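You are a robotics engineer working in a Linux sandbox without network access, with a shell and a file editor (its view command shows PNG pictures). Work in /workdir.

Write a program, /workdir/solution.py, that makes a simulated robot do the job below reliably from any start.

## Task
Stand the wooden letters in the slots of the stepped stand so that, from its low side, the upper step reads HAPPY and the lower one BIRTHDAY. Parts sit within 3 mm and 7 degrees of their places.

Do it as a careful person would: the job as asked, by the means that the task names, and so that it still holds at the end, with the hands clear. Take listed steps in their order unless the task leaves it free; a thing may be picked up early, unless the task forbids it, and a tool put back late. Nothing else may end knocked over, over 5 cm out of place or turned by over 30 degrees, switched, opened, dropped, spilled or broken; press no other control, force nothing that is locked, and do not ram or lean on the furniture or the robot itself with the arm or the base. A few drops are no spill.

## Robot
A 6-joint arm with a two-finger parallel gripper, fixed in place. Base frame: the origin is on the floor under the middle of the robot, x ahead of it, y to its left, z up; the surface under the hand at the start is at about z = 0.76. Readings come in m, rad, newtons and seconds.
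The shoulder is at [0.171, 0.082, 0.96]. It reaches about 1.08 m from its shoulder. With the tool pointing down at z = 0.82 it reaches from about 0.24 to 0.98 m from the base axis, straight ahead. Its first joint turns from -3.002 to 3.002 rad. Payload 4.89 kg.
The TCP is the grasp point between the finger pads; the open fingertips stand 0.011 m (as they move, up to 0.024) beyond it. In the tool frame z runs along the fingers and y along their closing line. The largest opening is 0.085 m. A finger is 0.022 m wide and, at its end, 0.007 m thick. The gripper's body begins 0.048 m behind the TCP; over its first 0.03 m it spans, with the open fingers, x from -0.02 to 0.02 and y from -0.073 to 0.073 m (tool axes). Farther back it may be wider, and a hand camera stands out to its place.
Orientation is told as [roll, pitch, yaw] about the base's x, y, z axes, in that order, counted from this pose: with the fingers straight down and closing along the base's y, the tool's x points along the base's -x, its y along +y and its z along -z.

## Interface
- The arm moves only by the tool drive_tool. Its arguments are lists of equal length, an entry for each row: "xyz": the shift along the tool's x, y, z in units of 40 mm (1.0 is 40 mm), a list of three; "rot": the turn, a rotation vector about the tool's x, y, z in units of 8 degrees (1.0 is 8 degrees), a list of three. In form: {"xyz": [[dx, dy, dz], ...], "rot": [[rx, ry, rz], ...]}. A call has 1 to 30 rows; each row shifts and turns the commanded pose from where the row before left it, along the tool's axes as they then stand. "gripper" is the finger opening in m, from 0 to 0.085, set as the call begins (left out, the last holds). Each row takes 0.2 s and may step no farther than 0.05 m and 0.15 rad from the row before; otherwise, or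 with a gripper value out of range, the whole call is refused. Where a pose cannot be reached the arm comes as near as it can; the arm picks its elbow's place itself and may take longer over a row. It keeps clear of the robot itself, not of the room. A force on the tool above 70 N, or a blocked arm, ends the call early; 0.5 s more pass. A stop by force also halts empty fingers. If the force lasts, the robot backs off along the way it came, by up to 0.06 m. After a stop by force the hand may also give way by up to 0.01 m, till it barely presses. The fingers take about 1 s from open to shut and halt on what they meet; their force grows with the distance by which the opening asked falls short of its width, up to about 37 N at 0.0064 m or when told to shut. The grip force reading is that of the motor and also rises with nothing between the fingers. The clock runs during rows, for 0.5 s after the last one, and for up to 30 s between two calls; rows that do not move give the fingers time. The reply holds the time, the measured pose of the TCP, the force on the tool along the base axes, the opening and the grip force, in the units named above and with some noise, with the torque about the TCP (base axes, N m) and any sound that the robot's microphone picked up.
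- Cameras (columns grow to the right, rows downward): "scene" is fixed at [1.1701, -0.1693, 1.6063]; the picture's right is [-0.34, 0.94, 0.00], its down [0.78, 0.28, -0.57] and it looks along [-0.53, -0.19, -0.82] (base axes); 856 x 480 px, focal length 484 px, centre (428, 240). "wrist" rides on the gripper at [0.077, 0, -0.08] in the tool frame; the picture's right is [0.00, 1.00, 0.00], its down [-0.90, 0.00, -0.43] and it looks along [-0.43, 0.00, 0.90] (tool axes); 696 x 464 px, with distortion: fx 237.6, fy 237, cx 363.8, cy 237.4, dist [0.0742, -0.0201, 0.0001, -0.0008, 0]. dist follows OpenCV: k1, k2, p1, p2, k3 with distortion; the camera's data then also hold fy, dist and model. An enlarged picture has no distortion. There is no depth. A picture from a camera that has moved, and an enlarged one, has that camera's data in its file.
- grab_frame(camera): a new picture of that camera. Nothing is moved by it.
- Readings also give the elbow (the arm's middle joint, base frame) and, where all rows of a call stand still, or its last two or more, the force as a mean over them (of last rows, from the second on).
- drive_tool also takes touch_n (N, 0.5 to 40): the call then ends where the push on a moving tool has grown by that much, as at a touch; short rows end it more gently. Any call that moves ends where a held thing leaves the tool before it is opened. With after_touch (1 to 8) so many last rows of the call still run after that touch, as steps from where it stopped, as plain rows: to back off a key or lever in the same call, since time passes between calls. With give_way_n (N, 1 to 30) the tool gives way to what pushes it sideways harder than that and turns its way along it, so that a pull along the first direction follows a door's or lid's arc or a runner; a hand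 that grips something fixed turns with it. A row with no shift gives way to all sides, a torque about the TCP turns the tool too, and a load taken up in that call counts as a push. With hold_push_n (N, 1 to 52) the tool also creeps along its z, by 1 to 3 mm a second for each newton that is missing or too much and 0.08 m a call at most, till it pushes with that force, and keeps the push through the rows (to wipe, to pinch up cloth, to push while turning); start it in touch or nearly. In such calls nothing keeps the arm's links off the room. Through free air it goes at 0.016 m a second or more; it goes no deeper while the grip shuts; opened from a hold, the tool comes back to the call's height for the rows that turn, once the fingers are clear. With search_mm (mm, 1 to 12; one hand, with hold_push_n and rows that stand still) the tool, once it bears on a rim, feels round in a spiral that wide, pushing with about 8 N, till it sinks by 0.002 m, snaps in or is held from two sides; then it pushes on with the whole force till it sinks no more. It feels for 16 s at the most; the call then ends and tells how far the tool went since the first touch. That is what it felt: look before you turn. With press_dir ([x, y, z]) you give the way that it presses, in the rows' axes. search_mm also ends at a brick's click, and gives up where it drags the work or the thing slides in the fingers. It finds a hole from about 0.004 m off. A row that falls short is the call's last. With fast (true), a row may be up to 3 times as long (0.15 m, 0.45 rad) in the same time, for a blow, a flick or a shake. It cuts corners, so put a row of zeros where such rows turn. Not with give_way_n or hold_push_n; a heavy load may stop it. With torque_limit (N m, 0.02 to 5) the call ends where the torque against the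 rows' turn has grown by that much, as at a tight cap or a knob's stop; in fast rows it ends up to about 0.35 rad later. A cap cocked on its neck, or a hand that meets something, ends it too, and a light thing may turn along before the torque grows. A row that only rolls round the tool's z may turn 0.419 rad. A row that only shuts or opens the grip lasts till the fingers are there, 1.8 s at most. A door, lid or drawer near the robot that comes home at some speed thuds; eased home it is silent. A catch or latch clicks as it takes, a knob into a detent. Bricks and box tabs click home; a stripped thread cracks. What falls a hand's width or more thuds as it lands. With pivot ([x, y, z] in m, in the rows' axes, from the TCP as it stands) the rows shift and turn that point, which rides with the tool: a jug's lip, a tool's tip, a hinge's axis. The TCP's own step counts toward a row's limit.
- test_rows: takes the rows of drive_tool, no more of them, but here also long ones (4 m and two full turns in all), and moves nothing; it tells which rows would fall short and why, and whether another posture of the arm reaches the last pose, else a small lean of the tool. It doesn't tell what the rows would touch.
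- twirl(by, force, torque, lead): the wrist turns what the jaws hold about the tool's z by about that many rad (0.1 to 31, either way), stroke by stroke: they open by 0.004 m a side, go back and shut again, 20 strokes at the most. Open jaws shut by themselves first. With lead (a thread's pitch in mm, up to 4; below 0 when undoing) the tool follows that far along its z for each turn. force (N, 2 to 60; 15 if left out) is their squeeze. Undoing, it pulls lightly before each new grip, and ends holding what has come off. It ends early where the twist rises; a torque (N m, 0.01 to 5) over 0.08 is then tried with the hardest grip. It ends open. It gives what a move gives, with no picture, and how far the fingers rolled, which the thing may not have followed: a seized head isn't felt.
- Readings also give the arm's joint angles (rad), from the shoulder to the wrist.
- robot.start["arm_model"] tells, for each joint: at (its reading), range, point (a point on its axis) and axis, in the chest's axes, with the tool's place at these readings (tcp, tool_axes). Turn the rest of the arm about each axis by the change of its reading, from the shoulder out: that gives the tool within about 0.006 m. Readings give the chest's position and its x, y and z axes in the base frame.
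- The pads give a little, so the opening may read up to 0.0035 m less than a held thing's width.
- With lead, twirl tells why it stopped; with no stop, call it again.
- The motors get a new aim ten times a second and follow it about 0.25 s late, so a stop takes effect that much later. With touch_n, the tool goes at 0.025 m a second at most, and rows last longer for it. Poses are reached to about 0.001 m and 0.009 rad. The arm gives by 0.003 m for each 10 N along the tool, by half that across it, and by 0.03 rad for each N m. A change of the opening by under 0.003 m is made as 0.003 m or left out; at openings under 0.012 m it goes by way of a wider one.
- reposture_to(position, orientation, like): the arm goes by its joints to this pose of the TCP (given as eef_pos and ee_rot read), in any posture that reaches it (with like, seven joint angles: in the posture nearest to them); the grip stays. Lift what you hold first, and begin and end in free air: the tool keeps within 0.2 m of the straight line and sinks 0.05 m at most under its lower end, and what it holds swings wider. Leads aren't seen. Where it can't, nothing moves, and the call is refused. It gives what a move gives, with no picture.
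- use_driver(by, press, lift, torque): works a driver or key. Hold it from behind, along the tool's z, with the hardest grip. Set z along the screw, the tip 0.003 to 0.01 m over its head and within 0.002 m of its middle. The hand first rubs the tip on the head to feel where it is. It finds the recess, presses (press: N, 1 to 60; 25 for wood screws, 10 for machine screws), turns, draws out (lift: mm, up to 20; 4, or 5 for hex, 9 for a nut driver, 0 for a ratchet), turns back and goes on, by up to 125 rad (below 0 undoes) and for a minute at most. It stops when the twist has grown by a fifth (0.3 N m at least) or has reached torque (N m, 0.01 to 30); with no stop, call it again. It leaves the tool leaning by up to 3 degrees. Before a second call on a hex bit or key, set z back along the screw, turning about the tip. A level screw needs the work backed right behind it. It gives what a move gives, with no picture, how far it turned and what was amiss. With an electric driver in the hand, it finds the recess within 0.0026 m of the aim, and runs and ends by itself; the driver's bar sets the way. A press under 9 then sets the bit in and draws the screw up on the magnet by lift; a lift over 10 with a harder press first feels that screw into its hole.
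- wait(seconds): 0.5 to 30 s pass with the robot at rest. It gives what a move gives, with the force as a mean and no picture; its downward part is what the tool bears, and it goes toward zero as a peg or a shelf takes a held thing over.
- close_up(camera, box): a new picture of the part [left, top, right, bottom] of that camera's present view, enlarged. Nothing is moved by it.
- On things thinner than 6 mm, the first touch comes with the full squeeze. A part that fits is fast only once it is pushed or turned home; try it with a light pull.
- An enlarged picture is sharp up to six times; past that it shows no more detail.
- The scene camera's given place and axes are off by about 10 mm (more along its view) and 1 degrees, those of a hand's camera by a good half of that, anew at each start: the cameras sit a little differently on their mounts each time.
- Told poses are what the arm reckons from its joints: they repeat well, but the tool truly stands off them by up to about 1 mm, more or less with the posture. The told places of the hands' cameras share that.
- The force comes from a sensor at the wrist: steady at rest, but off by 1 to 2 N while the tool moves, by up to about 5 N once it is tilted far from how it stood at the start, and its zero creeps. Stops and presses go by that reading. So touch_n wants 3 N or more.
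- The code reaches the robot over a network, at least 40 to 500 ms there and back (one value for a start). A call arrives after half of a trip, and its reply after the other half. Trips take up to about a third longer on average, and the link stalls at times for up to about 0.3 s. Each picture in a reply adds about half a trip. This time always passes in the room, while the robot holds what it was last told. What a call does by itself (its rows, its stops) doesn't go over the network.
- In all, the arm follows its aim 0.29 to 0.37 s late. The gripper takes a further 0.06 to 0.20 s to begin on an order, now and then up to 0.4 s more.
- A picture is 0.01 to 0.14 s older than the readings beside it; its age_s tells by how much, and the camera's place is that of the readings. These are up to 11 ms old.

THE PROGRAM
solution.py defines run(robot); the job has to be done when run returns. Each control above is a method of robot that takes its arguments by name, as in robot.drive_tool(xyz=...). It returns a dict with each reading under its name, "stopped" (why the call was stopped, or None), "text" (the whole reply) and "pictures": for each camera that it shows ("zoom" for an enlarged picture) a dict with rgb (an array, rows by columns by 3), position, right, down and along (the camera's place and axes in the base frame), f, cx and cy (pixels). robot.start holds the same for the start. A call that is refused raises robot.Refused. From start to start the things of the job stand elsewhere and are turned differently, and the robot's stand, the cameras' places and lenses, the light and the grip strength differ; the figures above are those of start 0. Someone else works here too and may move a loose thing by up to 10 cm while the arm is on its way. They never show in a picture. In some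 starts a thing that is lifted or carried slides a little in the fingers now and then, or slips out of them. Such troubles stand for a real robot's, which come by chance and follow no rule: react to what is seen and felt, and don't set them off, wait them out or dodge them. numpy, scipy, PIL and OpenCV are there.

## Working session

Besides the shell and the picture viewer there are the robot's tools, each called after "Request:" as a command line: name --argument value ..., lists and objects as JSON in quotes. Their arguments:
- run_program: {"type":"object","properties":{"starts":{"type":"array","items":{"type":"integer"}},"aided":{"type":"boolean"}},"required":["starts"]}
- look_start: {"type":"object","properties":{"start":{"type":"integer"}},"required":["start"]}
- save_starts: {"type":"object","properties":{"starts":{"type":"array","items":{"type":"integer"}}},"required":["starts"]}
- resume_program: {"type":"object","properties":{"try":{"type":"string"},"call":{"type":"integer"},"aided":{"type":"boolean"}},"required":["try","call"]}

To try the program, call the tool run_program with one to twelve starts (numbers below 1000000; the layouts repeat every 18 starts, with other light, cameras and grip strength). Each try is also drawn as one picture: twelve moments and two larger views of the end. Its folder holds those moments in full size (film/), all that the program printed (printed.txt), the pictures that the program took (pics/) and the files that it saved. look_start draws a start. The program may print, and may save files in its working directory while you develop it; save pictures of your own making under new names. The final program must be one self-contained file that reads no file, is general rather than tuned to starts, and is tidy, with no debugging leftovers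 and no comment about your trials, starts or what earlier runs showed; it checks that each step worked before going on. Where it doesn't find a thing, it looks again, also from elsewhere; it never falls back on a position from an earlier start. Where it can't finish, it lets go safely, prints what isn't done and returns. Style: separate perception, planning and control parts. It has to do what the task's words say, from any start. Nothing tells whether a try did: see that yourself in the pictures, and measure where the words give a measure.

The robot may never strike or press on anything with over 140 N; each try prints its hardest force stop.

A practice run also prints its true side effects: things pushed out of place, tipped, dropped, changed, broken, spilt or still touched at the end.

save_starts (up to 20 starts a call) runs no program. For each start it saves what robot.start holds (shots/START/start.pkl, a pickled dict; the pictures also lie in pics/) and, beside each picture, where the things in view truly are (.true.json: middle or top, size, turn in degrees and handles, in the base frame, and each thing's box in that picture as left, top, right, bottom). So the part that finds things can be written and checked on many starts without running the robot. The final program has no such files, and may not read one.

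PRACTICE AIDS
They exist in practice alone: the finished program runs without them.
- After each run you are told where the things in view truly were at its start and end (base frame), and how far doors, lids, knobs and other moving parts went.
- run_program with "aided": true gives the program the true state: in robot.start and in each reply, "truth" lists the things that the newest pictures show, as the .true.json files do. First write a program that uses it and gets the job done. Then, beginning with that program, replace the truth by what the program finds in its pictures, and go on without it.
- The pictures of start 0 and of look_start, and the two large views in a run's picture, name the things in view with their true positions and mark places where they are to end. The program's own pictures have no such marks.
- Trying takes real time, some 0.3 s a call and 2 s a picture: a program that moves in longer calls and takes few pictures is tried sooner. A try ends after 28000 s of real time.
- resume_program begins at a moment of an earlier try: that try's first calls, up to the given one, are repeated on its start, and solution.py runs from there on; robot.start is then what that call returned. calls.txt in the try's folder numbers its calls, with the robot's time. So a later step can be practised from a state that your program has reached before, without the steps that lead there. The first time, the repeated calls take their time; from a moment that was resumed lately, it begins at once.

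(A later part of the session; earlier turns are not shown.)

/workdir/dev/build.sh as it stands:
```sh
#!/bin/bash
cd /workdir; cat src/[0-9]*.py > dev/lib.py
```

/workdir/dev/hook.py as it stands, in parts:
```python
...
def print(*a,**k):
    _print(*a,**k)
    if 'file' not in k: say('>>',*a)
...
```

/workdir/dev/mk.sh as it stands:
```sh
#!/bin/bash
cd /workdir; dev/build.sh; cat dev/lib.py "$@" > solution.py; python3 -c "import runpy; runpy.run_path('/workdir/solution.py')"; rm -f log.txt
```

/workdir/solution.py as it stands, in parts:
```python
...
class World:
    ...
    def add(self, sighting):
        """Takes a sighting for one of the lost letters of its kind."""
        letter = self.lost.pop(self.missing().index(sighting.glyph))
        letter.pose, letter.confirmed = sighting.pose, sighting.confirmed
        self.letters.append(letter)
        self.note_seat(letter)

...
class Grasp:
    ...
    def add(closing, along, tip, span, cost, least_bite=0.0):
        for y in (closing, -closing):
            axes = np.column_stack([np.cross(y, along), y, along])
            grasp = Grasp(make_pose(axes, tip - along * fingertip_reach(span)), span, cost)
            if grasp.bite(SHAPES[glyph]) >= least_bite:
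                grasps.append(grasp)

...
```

```bash
cd /workdir; cat dev/drop.py dev/drop_late.py | head -50; tail -30 runs/025_start115/solution.py | head -5; dev/mk.sh dev/hook.py dev/drop_late.py; diff <(tail -22 runs/025_start115/solution.py) <(tail -22 solution.py) | head -5
```

```text
# ---- development only: lets letters go on the way, to practise the recovery
RNG=[]; DROPS={}
_carry=Handler.carry
def carry(self,target):
    if not RNG: RNG.append(np.random.default_rng(int(abs(self.world.stand[0,3])*1e7)))
    rng=RNG[0]; l=self.held
    if DROPS.get(id(l),0)==0 and len(DROPS)<13:
        DROPS[id(l)]=1
        if rng.random()<DROP_SHARE:
            goal=raised(target@inverse(self.grip),Planner.HOVER)
            st=self.planner.route(self.arm.pose,goal,self.span,l,self.grip)
            poses=[self.arm.pose]
            for s in st[:-1]: poses+=self.arm.kinematics.line(poses[-1],s,0.03)+[s]*2
            poses=poses[1:]; k=int(rng.integers(1,len(poses)))
            self.arm.drive(poses[:k]); self.arm.drive((poses[k:]+[poses[-1]]*4)[:4],gripper=self.span+0.006)
            self.arm.grip(0)
            say('DROP',l.glyph,k,len(poses),np.round(apply(inverse(self.world.stand),(poses[k]@self.grip)[:3,3])*1000))
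            raise Setback('dropped for practice')
    _carry(self,target)
Handler.carry=carry
DROP_SHARE=0.45
NAME=dict(red='H',yellow='A',blue='P',green='Y',orange='B',teal='I',pink='R',purple='T',white='D')
TRUTH={}
_crop=HandCamera.crop
def crop(self,centre,zoom):
    rb=self.arm.robot; f=rb.close_up
    def g(**k):
        r=f(**k); TRUTH.setdefault('all',[]).extend(r.get('truth',[])); return r
    rb.close_up=g
    try: return _crop(self,centre,zoom)
    finally: rb.close_up=f
HandCamera.crop=crop
def _truth(r,sc,views,centre,reach):
    seen={}
    for t in TRUTH.pop('all',[])[-13*len(views):]:
        if 'wooden letter' in t['name']: seen[(t['name'],tuple(np.round(t['centre'],3)))]=t
    w=sc.world; out=[]
    for t in seen.values():
        g=NAME[t['name'].split()[0]]; c=np.array(t['centre'])
        d=min([np.linalg.norm(l.middle-c) for l in w.letters if l.glyph==g]+[9])
        if d>0.004: out.append((g,np.round(apply(inverse(w.stand),c)*1000).tolist(),round(d*1000)))
    if out: say('TRUTH differs',out)
wrap(Scout,'update',_truth)
_update=Scout.look_round
def look_round(self,p): TRUTH.pop('all',None); _update(self,p)
Scout.look_round=look_round

# ---- development only: lets letters go on the way, to practise the recovery
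RNG=[]; DROPS={}
            say('DROP',l.glyph,k,len(poses),np.round(apply(inverse(self.world.stand),(poses[k]@self.grip)[:3,3])*1000))
            raise Setback('dropped for practice')
    _carry(self,target)
Handler.carry=carry
DROP_SHARE=0.45
```

```bash
cd /workdir; dev/mk.sh dev/hook.py dev/drop.py; diff runs/025_start115/solution.py solution.py | head -80
```

```text
333c333,334
<     """A letter, with what has gone wrong with it: balks are the directions from which the hand could not take it."""
---
>     """A letter, with what has gone wrong with it: balks are the directions from which the hand could not take it,
>     and it waits for slots while other letters are moved out of its way."""
341a343
>     waits_for: list = field(default_factory=list)
1489,1491c1491,1507
<             return self.set_aside(letter)
<         places = [apply(seat, LETTER_MIDDLE) for _, seat in self.world.seats(letter.glyph, slots)]
<         return self.make_room(letter, places, lets_in)
---
>             move = self.set_aside(letter)
>         else:
>             places = [apply(seat, LETTER_MIDDLE) for _, seat in self.world.seats(letter.glyph, slots)]
>             move = self.make_room(letter, places, lets_in) if places else None
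>         if move and move.letter is not letter:
>             letter.waits_for = slots
>         return move
> 
>     def urgent_move(self):
>         """A move for a letter that others are making room for, or for one that has fallen by the stand."""
>         by_stand = self.world.stand_boxes()[0].grown(np.array([0.06, 0.06, 0.2]))
>         for letter in sorted(self.world.loose(), key=lambda one: not one.waits_for):
>             if letter.setbacks < 4 and (letter.waits_for or (not letter.upright and by_stand.holds(letter.middle))):
>                 slots = [slot for slot in self.world.open_slots() if slot in (letter.waits_for or SLOTS)]
>                 if move := self.into_slot(letter, slots) or self.detour(letter, slots):
>                     return move
>         return None
1494,1499c1510,1512
<         """Clears what has fallen by the stand while there is room to do so, then fills the lower and the upper step."""
<         loose, by_stand = self.world.loose(), self.world.stand_boxes()[0].grown(np.array([0.06, 0.06, 0.2]))
<         for letter in loose:
<             if not letter.upright and letter.setbacks < 4 and by_stand.holds(letter.middle):
<                 if move := self.into_slot(letter, self.world.open_slots()) or self.set_aside(letter):
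<                     return move
---
>         """Deals first with what would be harder later, then fills the lower and the upper step."""
>         if move := self.urgent_move():
>             return move
1502c1515
<             wanted = [letter for letter in loose if any(slot.glyph == letter.glyph for slot in slots)]
---
>             wanted = [letter for letter in self.world.loose() if any(slot.glyph == letter.glyph for slot in slots)]
1831c1844
<         letter.slot, letter.poor_sights, letter.balks = None, 0, []
---
>         letter.slot, letter.poor_sights, letter.balks, letter.waits_for = None, 0, [], []
```

Request:
run_program --starts '[115,117,112]' --aided true

```text
start 115: the program ran to its end; ended at 1426 s after 581 calls; force stops 0; side effects: none; picture: runs/027_start115/film.png
truly, at the start (base frame, m): stepped letter stand middle [0.68, -0.213, 0.796], turned -141.0 degrees; red wooden letter middle [0.517, -0.42, 0.791], turned -99.0 degrees; yellow wooden letter middle [0.654, -0.1, 0.791], turned -121.0 degrees; blue wooden letter middle [0.471, -0.471, 0.791], turned 2.0 degrees; blue wooden letter middle [0.388, -0.391, 0.791], turned -48.0 degrees; green wooden letter middle [1.009, 0.002, 0.791], turned 156.0 degrees; orange wooden letter middle [0.513, -0.211, 0.791], turned 51.0 degrees; teal wooden letter middle [0.736, -0.012, 0.791], turned -48.0 degrees; pink wooden letter middle [0.403, -0.21, 0.791], turned 87.0 degrees; purple wooden letter middle [0.283, -0.401, 0.791], turned -72.0 degrees; red wooden letter middle [0.903, 0.223, 0.791], turned 46.0 degrees; white wooden letter middle [0.578, -0.102, 0.791], turned 113.0 degrees; yellow wooden letter middle [0.911, 0.036, 0.791], turned 123.0 degrees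; green wooden letter middle [0.679, 0.006, 0.791], turned 17.0 degrees; glass cake dome middle [0.7, -0.53, 0.862], turned -45.0 degrees
truly, at the end (base frame, m): stepped letter stand middle [0.68, -0.213, 0.796], turned -141.0 degrees; red wooden letter middle [0.765, -0.177, 0.851], turned -141.0 degrees; yellow wooden letter middle [0.731, -0.205, 0.851], turned -141.0 degrees; blue wooden letter middle [0.662, -0.261, 0.851], turned -141.0 degrees; blue wooden letter middle [0.696, -0.233, 0.851], turned -141.0 degrees; green wooden letter middle [0.628, -0.288, 0.851], turned 39.0 degrees; orange wooden letter middle [0.785, -0.097, 0.808], turned -141.0 degrees; teal wooden letter middle [0.75, -0.125, 0.808], turned -141.0 degrees; pink wooden letter middle [0.716, -0.153, 0.808], turned -141.0 degrees; purple wooden letter middle [0.682, -0.181, 0.808], turned 40.0 degrees; red wooden letter middle [0.648, -0.208, 0.808], turned 39.0 degrees; white wooden letter middle [0.614, -0.236, 0.808], turned -141.0 degrees; yellow wooden letter middle [0.58, -0.264, 0.808], turned 39.0 degrees; green wooden letter middle [0.545, -0.291, 0.808], turned 39.0 degrees; side plate middle [0.919, -0.297, 0.789], turned -70.0 degrees; side plate middle [0.92, -0.297, 0.782], turned -43.0 degrees
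Setback: dropped for practice.
Setback: the B has slipped out of the fingers.
Setback: dropped for practice.
Setback: the A has slipped out of the fingers.
Setback: dropped for practice.
Setback: the T has slipped out of the fingers.
Setback: dropped for practice.
Setback: the D has slipped out of the fingers.
Setback: the D is not where it should be.
Setback: dropped for practice.
Setback: the P has slipped out of the fingers.
Setback: dropped for practice.
Setback: the Y has slipped out of the fingers.
The stand reads HAPPY BIRTHDAY.

start 117: the program ran to its end; ended at 969 s after 457 calls; force stops 0; side effects: sign a12 on the floor; picture: runs/027_start117/film.png
truly, at the start (base frame, m): stepped letter stand middle [0.697, -0.353, 0.796], turned -131.0 degrees; red wooden letter middle [0.449, -0.519, 0.791], turned 114.0 degrees; yellow wooden letter middle [0.943, -0.246, 0.791], turned 157.0 degrees; blue wooden letter middle [0.408, -0.431, 0.791], turned -166.0 degrees; blue wooden letter middle [0.337, -0.553, 0.791], turned -165.0 degrees; green wooden letter middle [0.859, -0.054, 0.791], turned -52.0 degrees; orange wooden letter middle [0.491, -0.413, 0.791], turned 119.0 degrees; teal wooden letter middle [0.605, -0.291, 0.791], turned -173.0 degrees; pink wooden letter middle [0.699, -0.222, 0.791], turned -144.0 degrees; purple wooden letter middle [0.519, -0.291, 0.791], turned -62.0 degrees; red wooden letter middle [0.883, -0.119, 0.791], turned -107.0 degrees; white wooden letter middle [0.362, -0.473, 0.791], turned 101.0 degrees; yellow wooden letter middle [0.611, -0.202, 0.791], turned -77.0 degrees; green wooden letter middle [0.807, -0.108, 0.791], turned 29.0 degrees
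truly, at the end (base frame, m): stepped letter stand middle [0.698, -0.354, 0.796], turned -131.0 degrees; red wooden letter middle [0.775, -0.304, 0.851], turned -131.0 degrees; yellow wooden letter middle [0.608, -0.421, 0.808], turned 49.0 degrees; blue wooden letter middle [0.718, -0.371, 0.851], turned -131.0 degrees; blue wooden letter middle [0.689, -0.404, 0.851], turned -131.0 degrees; green wooden letter middle [0.661, -0.438, 0.851], turned -131.0 degrees; orange wooden letter middle [0.781, -0.222, 0.808], turned -130.0 degrees; teal wooden letter middle [0.752, -0.255, 0.808], turned -131.0 degrees; pink wooden letter middle [0.723, -0.288, 0.808], turned -131.0 degrees; purple wooden letter middle [0.695, -0.321, 0.808], turned -131.0 degrees; red wooden letter middle [0.665, -0.355, 0.808], turned -131.0 degrees; white wooden letter middle [0.637, -0.389, 0.808], turned -131.0 degrees; green wooden letter middle [0.58, -0.455, 0.808], turned 49.0 degrees; side plate middle [0.884, -0.473, 0.789], turned -70.0 degrees; side plate middle [0.884, -0.473, 0.782], turned -43.0 degrees; side plate middle [0.884, -0.473, 0.776], turned -24.0 degrees
Setback: dropped for practice.
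Setback: the A has slipped out of the fingers.
Setback: dropped for practice.
Setback: the I has slipped out of the fingers.
Not done: the A on the upper step.

start 112: the program ran to its end; ended at 1518 s after 639 calls; force stops 0; side effects: none; picture: runs/027_start112/film.png
truly, at the start (base frame, m): stepped letter stand middle [0.708, -0.34, 0.796], turned -135.0 degrees; red wooden letter middle [0.628, -0.248, 0.791], turned 97.0 degrees; yellow wooden letter middle [0.96, -0.116, 0.791], turned 138.0 degrees; blue wooden letter middle [0.319, -0.512, 0.791], turned 70.0 degrees; blue wooden letter middle [0.365, -0.591, 0.791], turned -108.0 degrees; green wooden letter middle [0.893, -0.076, 0.791], turned 148.0 degrees; orange wooden letter middle [0.514, -0.409, 0.791], turned 22.0 degrees; teal wooden letter middle [0.647, -0.195, 0.791], turned 74.0 degrees; pink wooden letter middle [0.59, -0.33, 0.791], turned 119.0 degrees; purple wooden letter middle [0.478, -0.449, 0.791], turned -45.0 degrees; red wooden letter middle [0.863, -0.134, 0.791], turned 31.0 degrees; white wooden letter middle [0.543, -0.304, 0.791], turned -148.0 degrees; yellow wooden letter middle [0.777, -0.15, 0.791], turned -17.0 degrees; green wooden letter middle [0.719, -0.219, 0.791], turned -116.0 degrees
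truly, at the end (base frame, m): stepped letter stand middle [0.708, -0.34, 0.796], turned -135.0 degrees; red wooden letter middle [0.676, -0.339, 0.808], turned 45.0 degrees; yellow wooden letter middle [0.613, -0.401, 0.808], turned 45.0 degrees; blue wooden letter middle [0.726, -0.359, 0.851], turned -135.0 degrees; blue wooden letter middle [0.696, -0.389, 0.851], turned -135.0 degrees; green wooden letter middle [0.665, -0.421, 0.851], turned 45.0 degrees; orange wooden letter middle [0.8, -0.214, 0.808], turned -135.0 degrees; teal wooden letter middle [0.769, -0.246, 0.808], turned 45.0 degrees; pink wooden letter middle [0.738, -0.277, 0.808], turned -135.0 degrees; purple wooden letter middle [0.706, -0.308, 0.808], turned 45.0 degrees; red wooden letter middle [0.789, -0.296, 0.851], turned -135.0 degrees; white wooden letter middle [0.645, -0.37, 0.808], turned -135.0 degrees; yellow wooden letter middle [0.757, -0.327, 0.851], turned 45.0 degrees; green wooden letter middle [0.582, -0.432, 0.808], turned -135.0 degrees; side plate middle [0.919, -0.438, 0.789], turned -70.0 degrees; side plate middle [0.92, -0.438, 0.782], turned -43.0 degrees
Setback: dropped for practice.
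Setback: the B has slipped out of the fingers.
Setback: dropped for practice.
Setback: the T has slipped out of the fingers.
Setback: dropped for practice.
Setback: the R has slipped out of the fingers.
Setback: dropped for practice.
Setback: the D has slipped out of the fingers.
Setback: dropped for practice.
Setback: the Y has slipped out of the fingers.
Setback: there is no room to take the B.
Setback: dropped for practice.
Setback: the P has slipped out of the fingers.
Setback: dropped for practice.
Setback: the A has slipped out of the fingers.
Setback: dropped for practice.
Setback: the H has slipped out of the fingers.
Setback: the fingers did not close on the Y as planned.
The stand reads HAPPY BIRTHDAY.
```

```bash
cd /workdir; grep -n "MOVE\|>>\|DROP\|TRUTH" runs/027_start117/log.txt | cut -c1-200 | head -30; grep -n "DROP I" -A3 runs/025_start115/log.txt | cut -c1-200
```

```text
3:57 MOVE Y slot 15 tilt 0 cost 0.8 [ 0.807 -0.109  0.791] real 146
14:122 MOVE B slot 15 tilt 0 cost 0.9 [ 0.491 -0.414  0.791] real 217
25:163 MOVE H slot 15 tilt 0 cost 1.1 [ 0.884 -0.121  0.791] real 260
33:198 MOVE A slot 15 tilt 0 cost 1.2 [ 0.611 -0.203  0.791] real 299
36:222 DROP A 4 16 [ -58. -166.   94.]
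37:222 >> Setback: dropped for practice.
38:223 >> Setback: the A has slipped out of the fingers.
44:246 TRUTH differs [('A', [-372.0, 45.0, -753.0], 798)]
50:300 TRUTH differs [('A', [-372.0, 46.0, -753.0], 798)]
56:361 TRUTH differs [('A', [-372.0, 46.0, -753.0], 798)]
62:410 TRUTH differs [('A', [-372.0, 46.0, -753.0], 798)]
68:459 TRUTH differs [('A', [-372.0, 46.0, -753.0], 797)]
69:459 MOVE I slot 15 tilt 0 cost 1.2 [ 0.605 -0.292  0.791] real 573
72:498 DROP I 8 14 [-48. -68.  95.]
73:498 >> Setback: dropped for practice.
74:500 >> Setback: the I has slipped out of the fingers.
85:530 TRUTH differs [('A', [-372.0, 46.0, -753.0], 797)]
86:530 MOVE T slot 15 tilt 0 cost 1.3 [ 0.519 -0.292  0.791] real 659
94:592 MOVE A slot 15 tilt 10 cost 1.4 [ 0.944 -0.247  0.791] real 702
105:631 MOVE R slot 15 tilt 0 cost 1.4 [ 0.699 -0.223  0.791] real 736
113:667 MOVE D slot 15 tilt 0 cost 2.1 [ 0.362 -0.474  0.791] real 766
124:706 MOVE I slot 15 tilt 10 cost 3.1 [ 0.667 -0.279  0.791] real 794
132:742 MOVE P slot 15 tilt 0 cost 0.5 [ 0.337 -0.553  0.791] real 823
138:771 TRUTH differs [('A', [-371.0, 46.0, -753.0], 937)]
139:771 MOVE P slot 15 tilt 0 cost 0.5 [ 0.337 -0.553  0.791] real 849
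147:811 MOVE H slot 15 tilt 0 cost 0.6 [ 0.448 -0.52   0.791] real 879
155:847 MOVE P slot 15 tilt 10 cost 1.0 [ 0.408 -0.432  0.791] real 911
166:890 MOVE Y slot 15 tilt 10 cost 1.1 [ 0.86  -0.055  0.791] real 946
177:926 NO MOVE [] real 981
183:953 TRUTH differs [('A', [-372.0, 45.0, -753.0], 937)]
96:604 DROP I 6 21 [-166. -113.   94.]
97-604 >> Setback: dropped for practice.
98-606 >> Setback: the I has slipped out of the fingers.
99-631   stand 0.76 0.3 -0.1 -0.1 | 0.0 -0.0 -0.1
```

View /workdir/runs/027_start117/film.png

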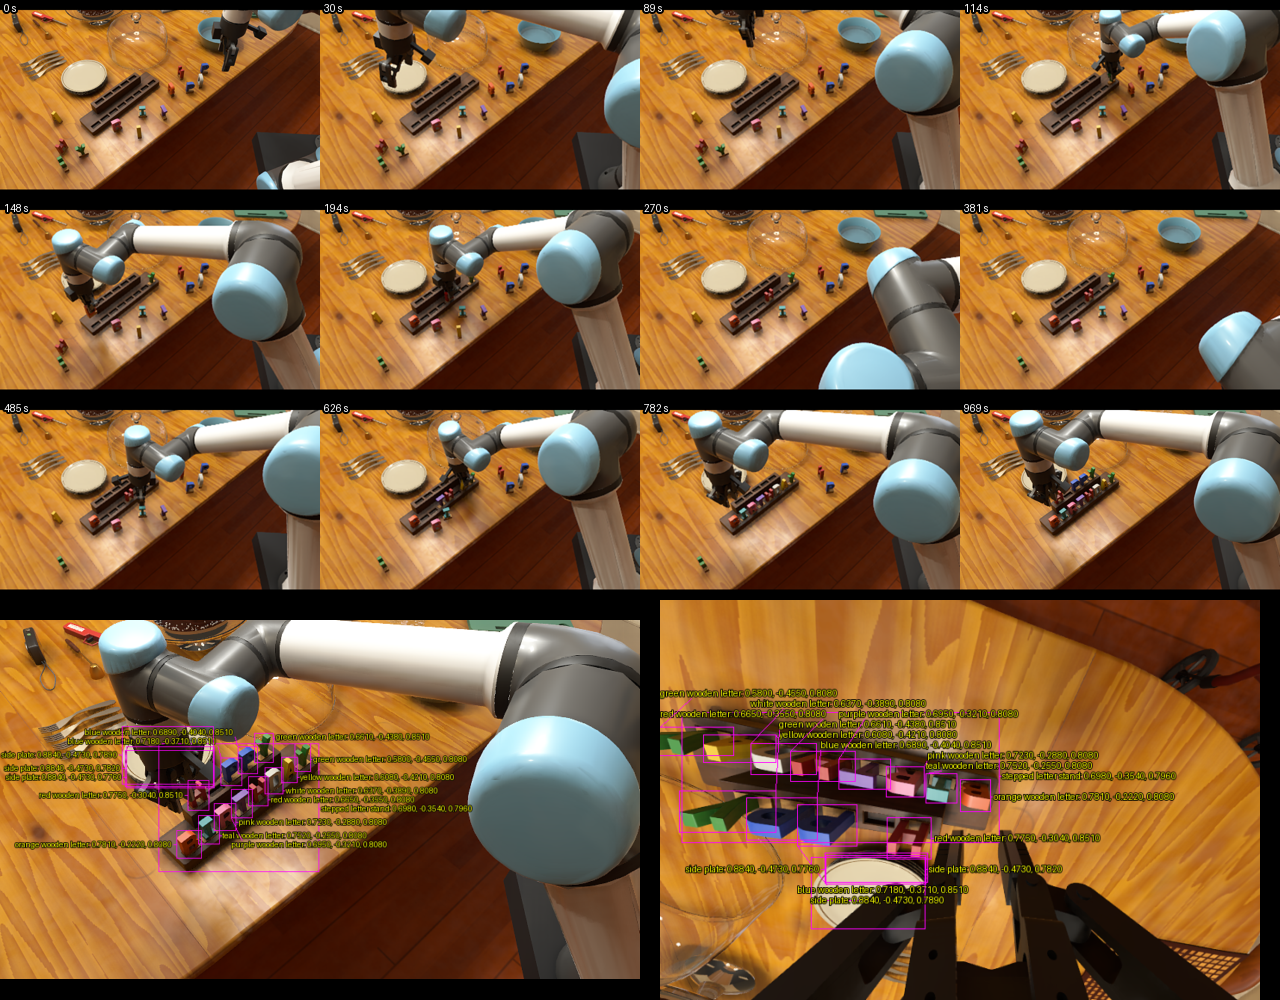

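```bash
cd /workdir; dev/mk.sh; wc -l solution.py; awk 'length>120' solution.py | wc -l; grep -n "practice\|say(\|np.save\|np.load\|imwrite\|truth\|pickle\|development" solution.py; python3 - <<'EOF'
import ast,re,collections
s=open('/workdir/solution.py').read(); t=ast.parse(s)
words=collections.Counter(re.findall(r'[A-Za-z_]\w*',s))
names=set()
for n in ast.walk(t):
    if isinstance(n,(ast.FunctionDef,ast.ClassDef)): names.add(n.name)
    elif isinstance(n,ast.Name) and isinstance(n.ctx,ast.Store): names.add(n.id)
    elif isinstance(n,ast.Attribute) and isinstance(n.ctx,ast.Store): names.add(n.attr)
    elif isinstance(n,ast.alias): names.add((n.asname or n.name).split('.')[0])
    elif isinstance(n,ast.arg): names.add(n.arg)
print([n for n in names if words[n]<2])
EOF
grep -n "#" solution.py | grep -v "=====" | cut -c1-170; md5sum solution.py; cp solution.py dev/final_028.py
```

```text
2048 solution.py
0
['_area']
25:# Shapes: poses, the letters, the stand and the hand
151:# A letter's frame: origin under the middle of its foot, z up, x to the right as it is read from -y.
152:# Outlines are in mm; the first loop runs counter-clockwise, holes run clockwise.
258:# The stand's frame: origin on the table under its middle, x to the right as it is read, low side at -y.
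303:# The hand in the tool frame.
426:# Perception
430:# Each surface as it looks from lit to shaded where the table looks like TABLE_RGB: (spread, share, colours).
828:# Likenesses from which a letter is taken to be there, and the pixels per metre of a close view.
1144:    # The table is the bare wood that hangs together with the stand, if need be by way of the letters.
1167:# Planning
1244:# Heights (mm) at which a letter can be taken by its narrow sides, and its width there; the foot is one more.
1286:            # The leading corner of the pads stays just short of the face that a lying letter rests on.
1566:# Control
1675:# The job
1681:    # The overview poses: bearing (degrees) and distance from the base, both counted from a centre's, and outward lean.
1840:        # The pads centre and square the letter; along them it stays where it was.
25ded51a3651a50b763deda70818268a  solution.py
```

Request:
run_program --starts '[132,133,134,135,136,137]'

```text
start 132: the program ran to its end; ended at 650 s after 306 calls; force stops 0; side effects: none; picture: runs/028_start132/film.png
truly, at the start (base frame, m): stepped letter stand middle [0.729, -0.262, 0.796], turned -132.0 degrees; red wooden letter middle [0.643, -0.213, 0.791], turned -154.0 degrees; yellow wooden letter middle [1.018, -0.059, 0.791], turned 117.0 degrees; blue wooden letter middle [0.293, -0.416, 0.791], turned -134.0 degrees; blue wooden letter middle [0.525, -0.617, 0.791], turned 33.0 degrees; green wooden letter middle [0.999, 0.088, 0.791], turned -24.0 degrees; orange wooden letter middle [0.387, -0.413, 0.791], turned 115.0 degrees; teal wooden letter middle [0.676, -0.086, 0.791], turned 177.0 degrees; pink wooden letter middle [0.44, -0.302, 0.791], turned -10.0 degrees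; purple wooden letter middle [0.561, -0.223, 0.791], turned 40.0 degrees; red wooden letter middle [0.901, 0.007, 0.791], turned 134.0 degrees; white wooden letter middle [0.605, -0.144, 0.791], turned 48.0 degrees; yellow wooden letter middle [0.907, -0.071, 0.791], turned 5.0 degrees; green wooden letter middle [0.69, -0.159, 0.791], turned -176.0 degrees
truly, at the end (base frame, m): stepped letter stand middle [0.729, -0.262, 0.796], turned -132.0 degrees; red wooden letter middle [0.696, -0.262, 0.808], turned -132.0 degrees; yellow wooden letter middle [0.778, -0.247, 0.851], turned 47.0 degrees; blue wooden letter middle [0.719, -0.311, 0.851], turned -132.0 degrees; blue wooden letter middle [0.749, -0.279, 0.851], turned -132.0 degrees; green wooden letter middle [0.689, -0.345, 0.851], turned -132.0 degrees; orange wooden letter middle [0.815, -0.132, 0.808], turned -132.0 degrees; teal wooden letter middle [0.785, -0.165, 0.808], turned -132.0 degrees; pink wooden letter middle [0.755, -0.196, 0.808], turned -132.0 degrees; purple wooden letter middle [0.726, -0.229, 0.808], turned 48.0 degrees; red wooden letter middle [0.808, -0.214, 0.851], turned 48.0 degrees; white wooden letter middle [0.667, -0.295, 0.808], turned -132.0 degrees; yellow wooden letter middle [0.637, -0.328, 0.808], turned 48.0 degrees; green wooden letter middle [0.608, -0.36, 0.808], turned -132.0 degrees; side plate middle [0.954, -0.332, 0.789], turned -70.0 degrees; side plate middle [0.955, -0.332, 0.782], turned -43.0 degrees
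The stand reads HAPPY BIRTHDAY.

start 133: the program ran to its end; ended at 607 s after 288 calls; force stops 0; side effects: none; picture: runs/028_start133/film.png
truly, at the start (base frame, m): stepped letter stand middle [0.68, -0.213, 0.796], turned -141.0 degrees; red wooden letter middle [0.517, -0.42, 0.791], turned -99.0 degrees; yellow wooden letter middle [0.654, -0.1, 0.791], turned -121.0 degrees; blue wooden letter middle [0.471, -0.471, 0.791], turned 2.0 degrees; blue wooden letter middle [0.388, -0.391, 0.791], turned -48.0 degrees; green wooden letter middle [1.009, 0.002, 0.791], turned 156.0 degrees; orange wooden letter middle [0.513, -0.211, 0.791], turned 51.0 degrees; teal wooden letter middle [0.736, -0.012, 0.791], turned -48.0 degrees; pink wooden letter middle [0.403, -0.21, 0.791], turned 87.0 degrees; purple wooden letter middle [0.283, -0.401, 0.791], turned -72.0 degrees; red wooden letter middle [0.903, 0.223, 0.791], turned 46.0 degrees; white wooden letter middle [0.578, -0.102, 0.791], turned 113.0 degrees; yellow wooden letter middle [0.911, 0.036, 0.791], turned 123.0 degrees; green wooden letter middle [0.679, 0.006, 0.791], turned 17.0 degrees; glass cake dome middle [0.7, -0.53, 0.862], turned -45.0 degrees
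truly, at the end (base frame, m): stepped letter stand middle [0.679, -0.213, 0.796], turned -141.0 degrees; red wooden letter middle [0.764, -0.177, 0.851], turned -141.0 degrees; yellow wooden letter middle [0.579, -0.264, 0.808], turned -141.0 degrees; blue wooden letter middle [0.696, -0.232, 0.851], turned -141.0 degrees; blue wooden letter middle [0.661, -0.261, 0.851], turned -141.0 degrees; green wooden letter middle [0.628, -0.288, 0.851], turned -141.0 degrees; orange wooden letter middle [0.783, -0.097, 0.808], turned -141.0 degrees; teal wooden letter middle [0.749, -0.124, 0.808], turned -141.0 degrees; pink wooden letter middle [0.715, -0.152, 0.808], turned -141.0 degrees; purple wooden letter middle [0.681, -0.18, 0.808], turned 39.0 degrees; red wooden letter middle [0.647, -0.208, 0.808], turned 39.0 degrees; white wooden letter middle [0.613, -0.235, 0.808], turned -141.0 degrees; yellow wooden letter middle [0.73, -0.205, 0.851], turned 40.0 degrees; green wooden letter middle [0.545, -0.292, 0.808], turned 40.0 degrees; side plate middle [0.919, -0.297, 0.789], turned -70.0 degrees; side plate middle [0.92, -0.297, 0.782], turned -43.0 degrees
The stand reads HAPPY BIRTHDAY.

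start 134: the program ran to its end; ended at 761 s after 327 calls; force stops 0; side effects: none; picture: runs/028_start134/film.png
truly, at the start (base frame, m): stepped letter stand middle [0.697, -0.354, 0.796], turned -137.0 degrees; red wooden letter middle [0.519, -0.405, 0.791], turned -33.0 degrees; yellow wooden letter middle [0.595, -0.227, 0.791], turned 96.0 degrees; blue wooden letter middle [0.451, -0.399, 0.791], turned 76.0 degrees; blue wooden letter middle [0.591, -0.308, 0.791], turned -85.0 degrees; green wooden letter middle [1.086, -0.107, 0.791], turned -110.0 degrees; orange wooden letter middle [0.356, -0.42, 0.791], turned -132.0 degrees; teal wooden letter middle [0.83, -0.152, 0.791], turned -140.0 degrees; pink wooden letter middle [0.679, -0.211, 0.791], turned -10.0 degrees; purple wooden letter middle [0.558, -0.539, 0.791], turned -68.0 degrees; red wooden letter middle [0.677, -0.144, 0.791], turned -44.0 degrees; white wooden letter middle [0.457, -0.518, 0.791], turned 151.0 degrees; yellow wooden letter middle [0.964, -0.146, 0.791], turned -22.0 degrees; green wooden letter middle [0.736, -0.166, 0.791], turned -31.0 degrees
truly, at the end (base frame, m): stepped letter stand middle [0.697, -0.354, 0.796], turned -137.0 degrees; red wooden letter middle [0.664, -0.351, 0.808], turned 43.0 degrees; yellow wooden letter middle [0.601, -0.412, 0.808], turned 43.0 degrees; blue wooden letter middle [0.715, -0.373, 0.851], turned -136.0 degrees; blue wooden letter middle [0.682, -0.403, 0.851], turned -137.0 degrees; green wooden letter middle [0.65, -0.434, 0.851], turned -137.0 degrees; orange wooden letter middle [0.792, -0.231, 0.808], turned -137.0 degrees; teal wooden letter middle [0.76, -0.261, 0.808], turned -136.0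 degrees; pink wooden letter middle [0.728, -0.292, 0.808], turned -137.0 degrees; purple wooden letter middle [0.696, -0.321, 0.808], turned -137.0 degrees; red wooden letter middle [0.778, -0.313, 0.851], turned -137.0 degrees; white wooden letter middle [0.633, -0.382, 0.808], turned -137.0 degrees; yellow wooden letter middle [0.747, -0.343, 0.851], turned 43.0 degrees; green wooden letter middle [0.568, -0.442, 0.808], turned -137.0 degrees; side plate middle [0.919, -0.438, 0.789], turned -70.0 degrees; side plate middle [0.92, -0.438, 0.782], turned -43.0 degrees
Setback: the arm stopped in row 5: the held thing left the tool.
Setback: the I has slipped out of the fingers.
The stand reads HAPPY BIRTHDAY.

start 135: the program ran to its end; ended at 691 s after 301 calls; force stops 0; side effects: none; picture: runs/028_start135/film.png
truly, at the start (base frame, m): stepped letter stand middle [0.697, -0.353, 0.796], turned -131.0 degrees; red wooden letter middle [0.449, -0.519, 0.791], turned 114.0 degrees; yellow wooden letter middle [0.943, -0.246, 0.791], turned 157.0 degrees; blue wooden letter middle [0.408, -0.431, 0.791], turned -166.0 degrees; blue wooden letter middle [0.337, -0.553, 0.791], turned -165.0 degrees; green wooden letter middle [0.859, -0.054, 0.791], turned -52.0 degrees; orange wooden letter middle [0.491, -0.413, 0.791], turned 119.0 degrees; teal wooden letter middle [0.605, -0.291, 0.791], turned -173.0 degrees; pink wooden letter middle [0.699, -0.222, 0.791], turned -144.0 degrees; purple wooden letter middle [0.519, -0.291, 0.791], turned -62.0 degrees; red wooden letter middle [0.883, -0.119, 0.791], turned -107.0 degrees; white wooden letter middle [0.362, -0.473, 0.791], turned 101.0 degrees; yellow wooden letter middle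 [0.611, -0.202, 0.791], turned -77.0 degrees; green wooden letter middle [0.807, -0.108, 0.791], turned 29.0 degrees
truly, at the end (base frame, m): stepped letter stand middle [0.697, -0.353, 0.796], turned -131.0 degrees; red wooden letter middle [0.774, -0.304, 0.851], turned -131.0 degrees; yellow wooden letter middle [0.745, -0.337, 0.851], turned -131.0 degrees; blue wooden letter middle [0.717, -0.37, 0.851], turned -131.0 degrees; blue wooden letter middle [0.688, -0.403, 0.851], turned -131.0 degrees; green wooden letter middle [0.66, -0.437, 0.851], turned -131.0 degrees; orange wooden letter middle [0.78, -0.222, 0.808], turned -131.0 degrees; teal wooden letter middle [0.751, -0.254, 0.808], turned -131.0 degrees; pink wooden letter middle [0.722, -0.288, 0.808], turned -131.0 degrees; purple wooden letter middle [0.693, -0.321, 0.808], turned -131.0 degrees; red wooden letter middle [0.664, -0.354, 0.808], turned -131.0 degrees; white wooden letter middle [0.636, -0.388, 0.808], turned -131.0 degrees; yellow wooden letter middle [0.607, -0.421, 0.808], turned -131.0 degrees; green wooden letter middle [0.578, -0.455, 0.808], turned 49.0 degrees; side plate middle [0.884, -0.473, 0.789], turned -70.0 degrees; side plate middle [0.884, -0.473, 0.782], turned -43.0 degrees
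The stand reads HAPPY BIRTHDAY.

start 136: the program ran to its end; ended at 692 s after 334 calls; force stops 0; side effects: none; picture: runs/028_start136/film.png
truly, at the start (base frame, m): stepped letter stand middle [0.673, -0.375, 0.796], turned -135.0 degrees; red wooden letter middle [0.5, -0.329, 0.791], turned 51.0 degrees; yellow wooden letter middle [0.803, -0.093, 0.791], turned -26.0 degrees; blue wooden letter middle [0.502, -0.569, 0.791], turned 72.0 degrees; blue wooden letter middle [0.56, -0.344, 0.791], turned 135.0 degrees; green wooden letter middle [0.818, -0.184, 0.791], turned 23.0 degrees; orange wooden letter middle [0.395, -0.497, 0.791], turned 52.0 degrees; teal wooden letter middle [0.684, -0.175, 0.791], turned -55.0 degrees; pink wooden letter middle [0.537, -0.278, 0.791], turned -110.0 degrees; purple wooden letter middle [0.326, -0.546, 0.791], turned 74.0 degrees; red wooden letter middle [1.022, -0.064, 0.791], turned -74.0 degrees; white wooden letter middle [0.434, -0.536, 0.791], turned -25.0 degrees; yellow wooden letter middle [0.747, -0.145, 0.791], turned 56.0 degrees; green wooden letter middle [0.658, -0.237, 0.791], turned -5.0 degrees
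truly, at the end (base frame, m): stepped letter stand middle [0.672, -0.375, 0.796], turned -135.0 degrees; red wooden letter middle [0.639, -0.374, 0.808], turned 46.0 degrees; yellow wooden letter middle [0.721, -0.362, 0.851], turned 45.0 degrees; blue wooden letter middle [0.66, -0.425, 0.851], turned -134.0 degrees; blue wooden letter middle [0.691, -0.393, 0.851], turned -135.0 degrees; green wooden letter middle [0.547, -0.467, 0.808], turned 45.0 degrees; orange wooden letter middle [0.764, -0.248, 0.808], turned -135.0 degrees; teal wooden letter middle [0.732, -0.28, 0.808], turned -135.0 degrees; pink wooden letter middle [0.702, -0.311, 0.808], turned -135.0 degrees; purple wooden letter middle [0.67, -0.343, 0.808], turned 45.0 degrees; red wooden letter middle [0.753, -0.331, 0.851], turned -135.0 degrees; white wooden letter middle [0.608, -0.405, 0.808], turned -135.0 degrees; yellow wooden letter middle [0.577, -0.437, 0.808], turned 45.0 degrees; green wooden letter middle [0.629, -0.456, 0.851], turned 46.0 degrees; side plate middle [0.884, -0.473, 0.789], turned -70.0 degrees; side plate middle [0.884, -0.473, 0.782], turned -43.0 degrees
The stand reads HAPPY BIRTHDAY.

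start 137: the program ran to its end; ended at 658 s after 318 calls; force stops 0; side effects: none; picture: runs/028_start137/film.png
truly, at the start (base frame, m): stepped letter stand middle [0.706, -0.217, 0.796], turned -133.0 degrees; red wooden letter middle [0.643, -0.12, 0.791], turned -31.0 degrees; yellow wooden letter middle [0.74, 0.018, 0.791], turned 89.0 degrees; blue wooden letter middle [0.436, -0.245, 0.791], turned -122.0 degrees; blue wooden letter middle [0.501, -0.353, 0.791], turned 8.0 degrees; green wooden letter middle [1.041, -0.056, 0.791], turned -107.0 degrees; orange wooden letter middle [0.411, -0.363, 0.791], turned -79.0 degrees; teal wooden letter middle [0.89, -0.005, 0.791], turned -42.0 degrees; pink wooden letter middle [0.626, -0.175, 0.791], turned 111.0 degrees; purple wooden letter middle [0.561, -0.401, 0.791], turned 16.0 degrees; red wooden letter middle [0.977, -0.011, 0.791], turned -140.0 degrees; white wooden letter middle [0.464, -0.418, 0.791], turned 2.0 degrees; yellow wooden letter middle [0.885, 0.082, 0.791], turned -115.0 degrees; green wooden letter middle [0.543, -0.106, 0.791], turned 12.0 degrees
truly, at the end (base frame, m): stepped letter stand middle [0.706, -0.217, 0.796], turned -133.0 degrees; red wooden letter middle [0.785, -0.17, 0.851], turned 48.0 degrees; yellow wooden letter middle [0.614, -0.283, 0.808], turned 47.0 degrees; blue wooden letter middle [0.696, -0.267, 0.851], turned -133.0 degrees; blue wooden letter middle [0.726, -0.235, 0.851], turned -133.0 degrees; green wooden letter middle [0.666, -0.299, 0.851], turned -133.0 degrees; orange wooden letter middle [0.793, -0.087, 0.808], turned -133.0 degrees; teal wooden letter middle [0.763, -0.12, 0.808], turned -132.0 degrees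; pink wooden letter middle [0.734, -0.152, 0.808], turned -132.0 degrees; purple wooden letter middle [0.704, -0.185, 0.808], turned 48.0 degrees; red wooden letter middle [0.674, -0.217, 0.808], turned -133.0 degrees; white wooden letter middle [0.644, -0.249, 0.808], turned -133.0 degrees; yellow wooden letter middle [0.755, -0.202, 0.851], turned -133.0 degrees; green wooden letter middle [0.585, -0.315, 0.808], turned 47.0 degrees; side plate middle [0.919, -0.297, 0.789], turned -70.0 degrees; side plate middle [0.92, -0.297, 0.782], turned -43.0 degrees
The stand reads HAPPY BIRTHDAY.
```

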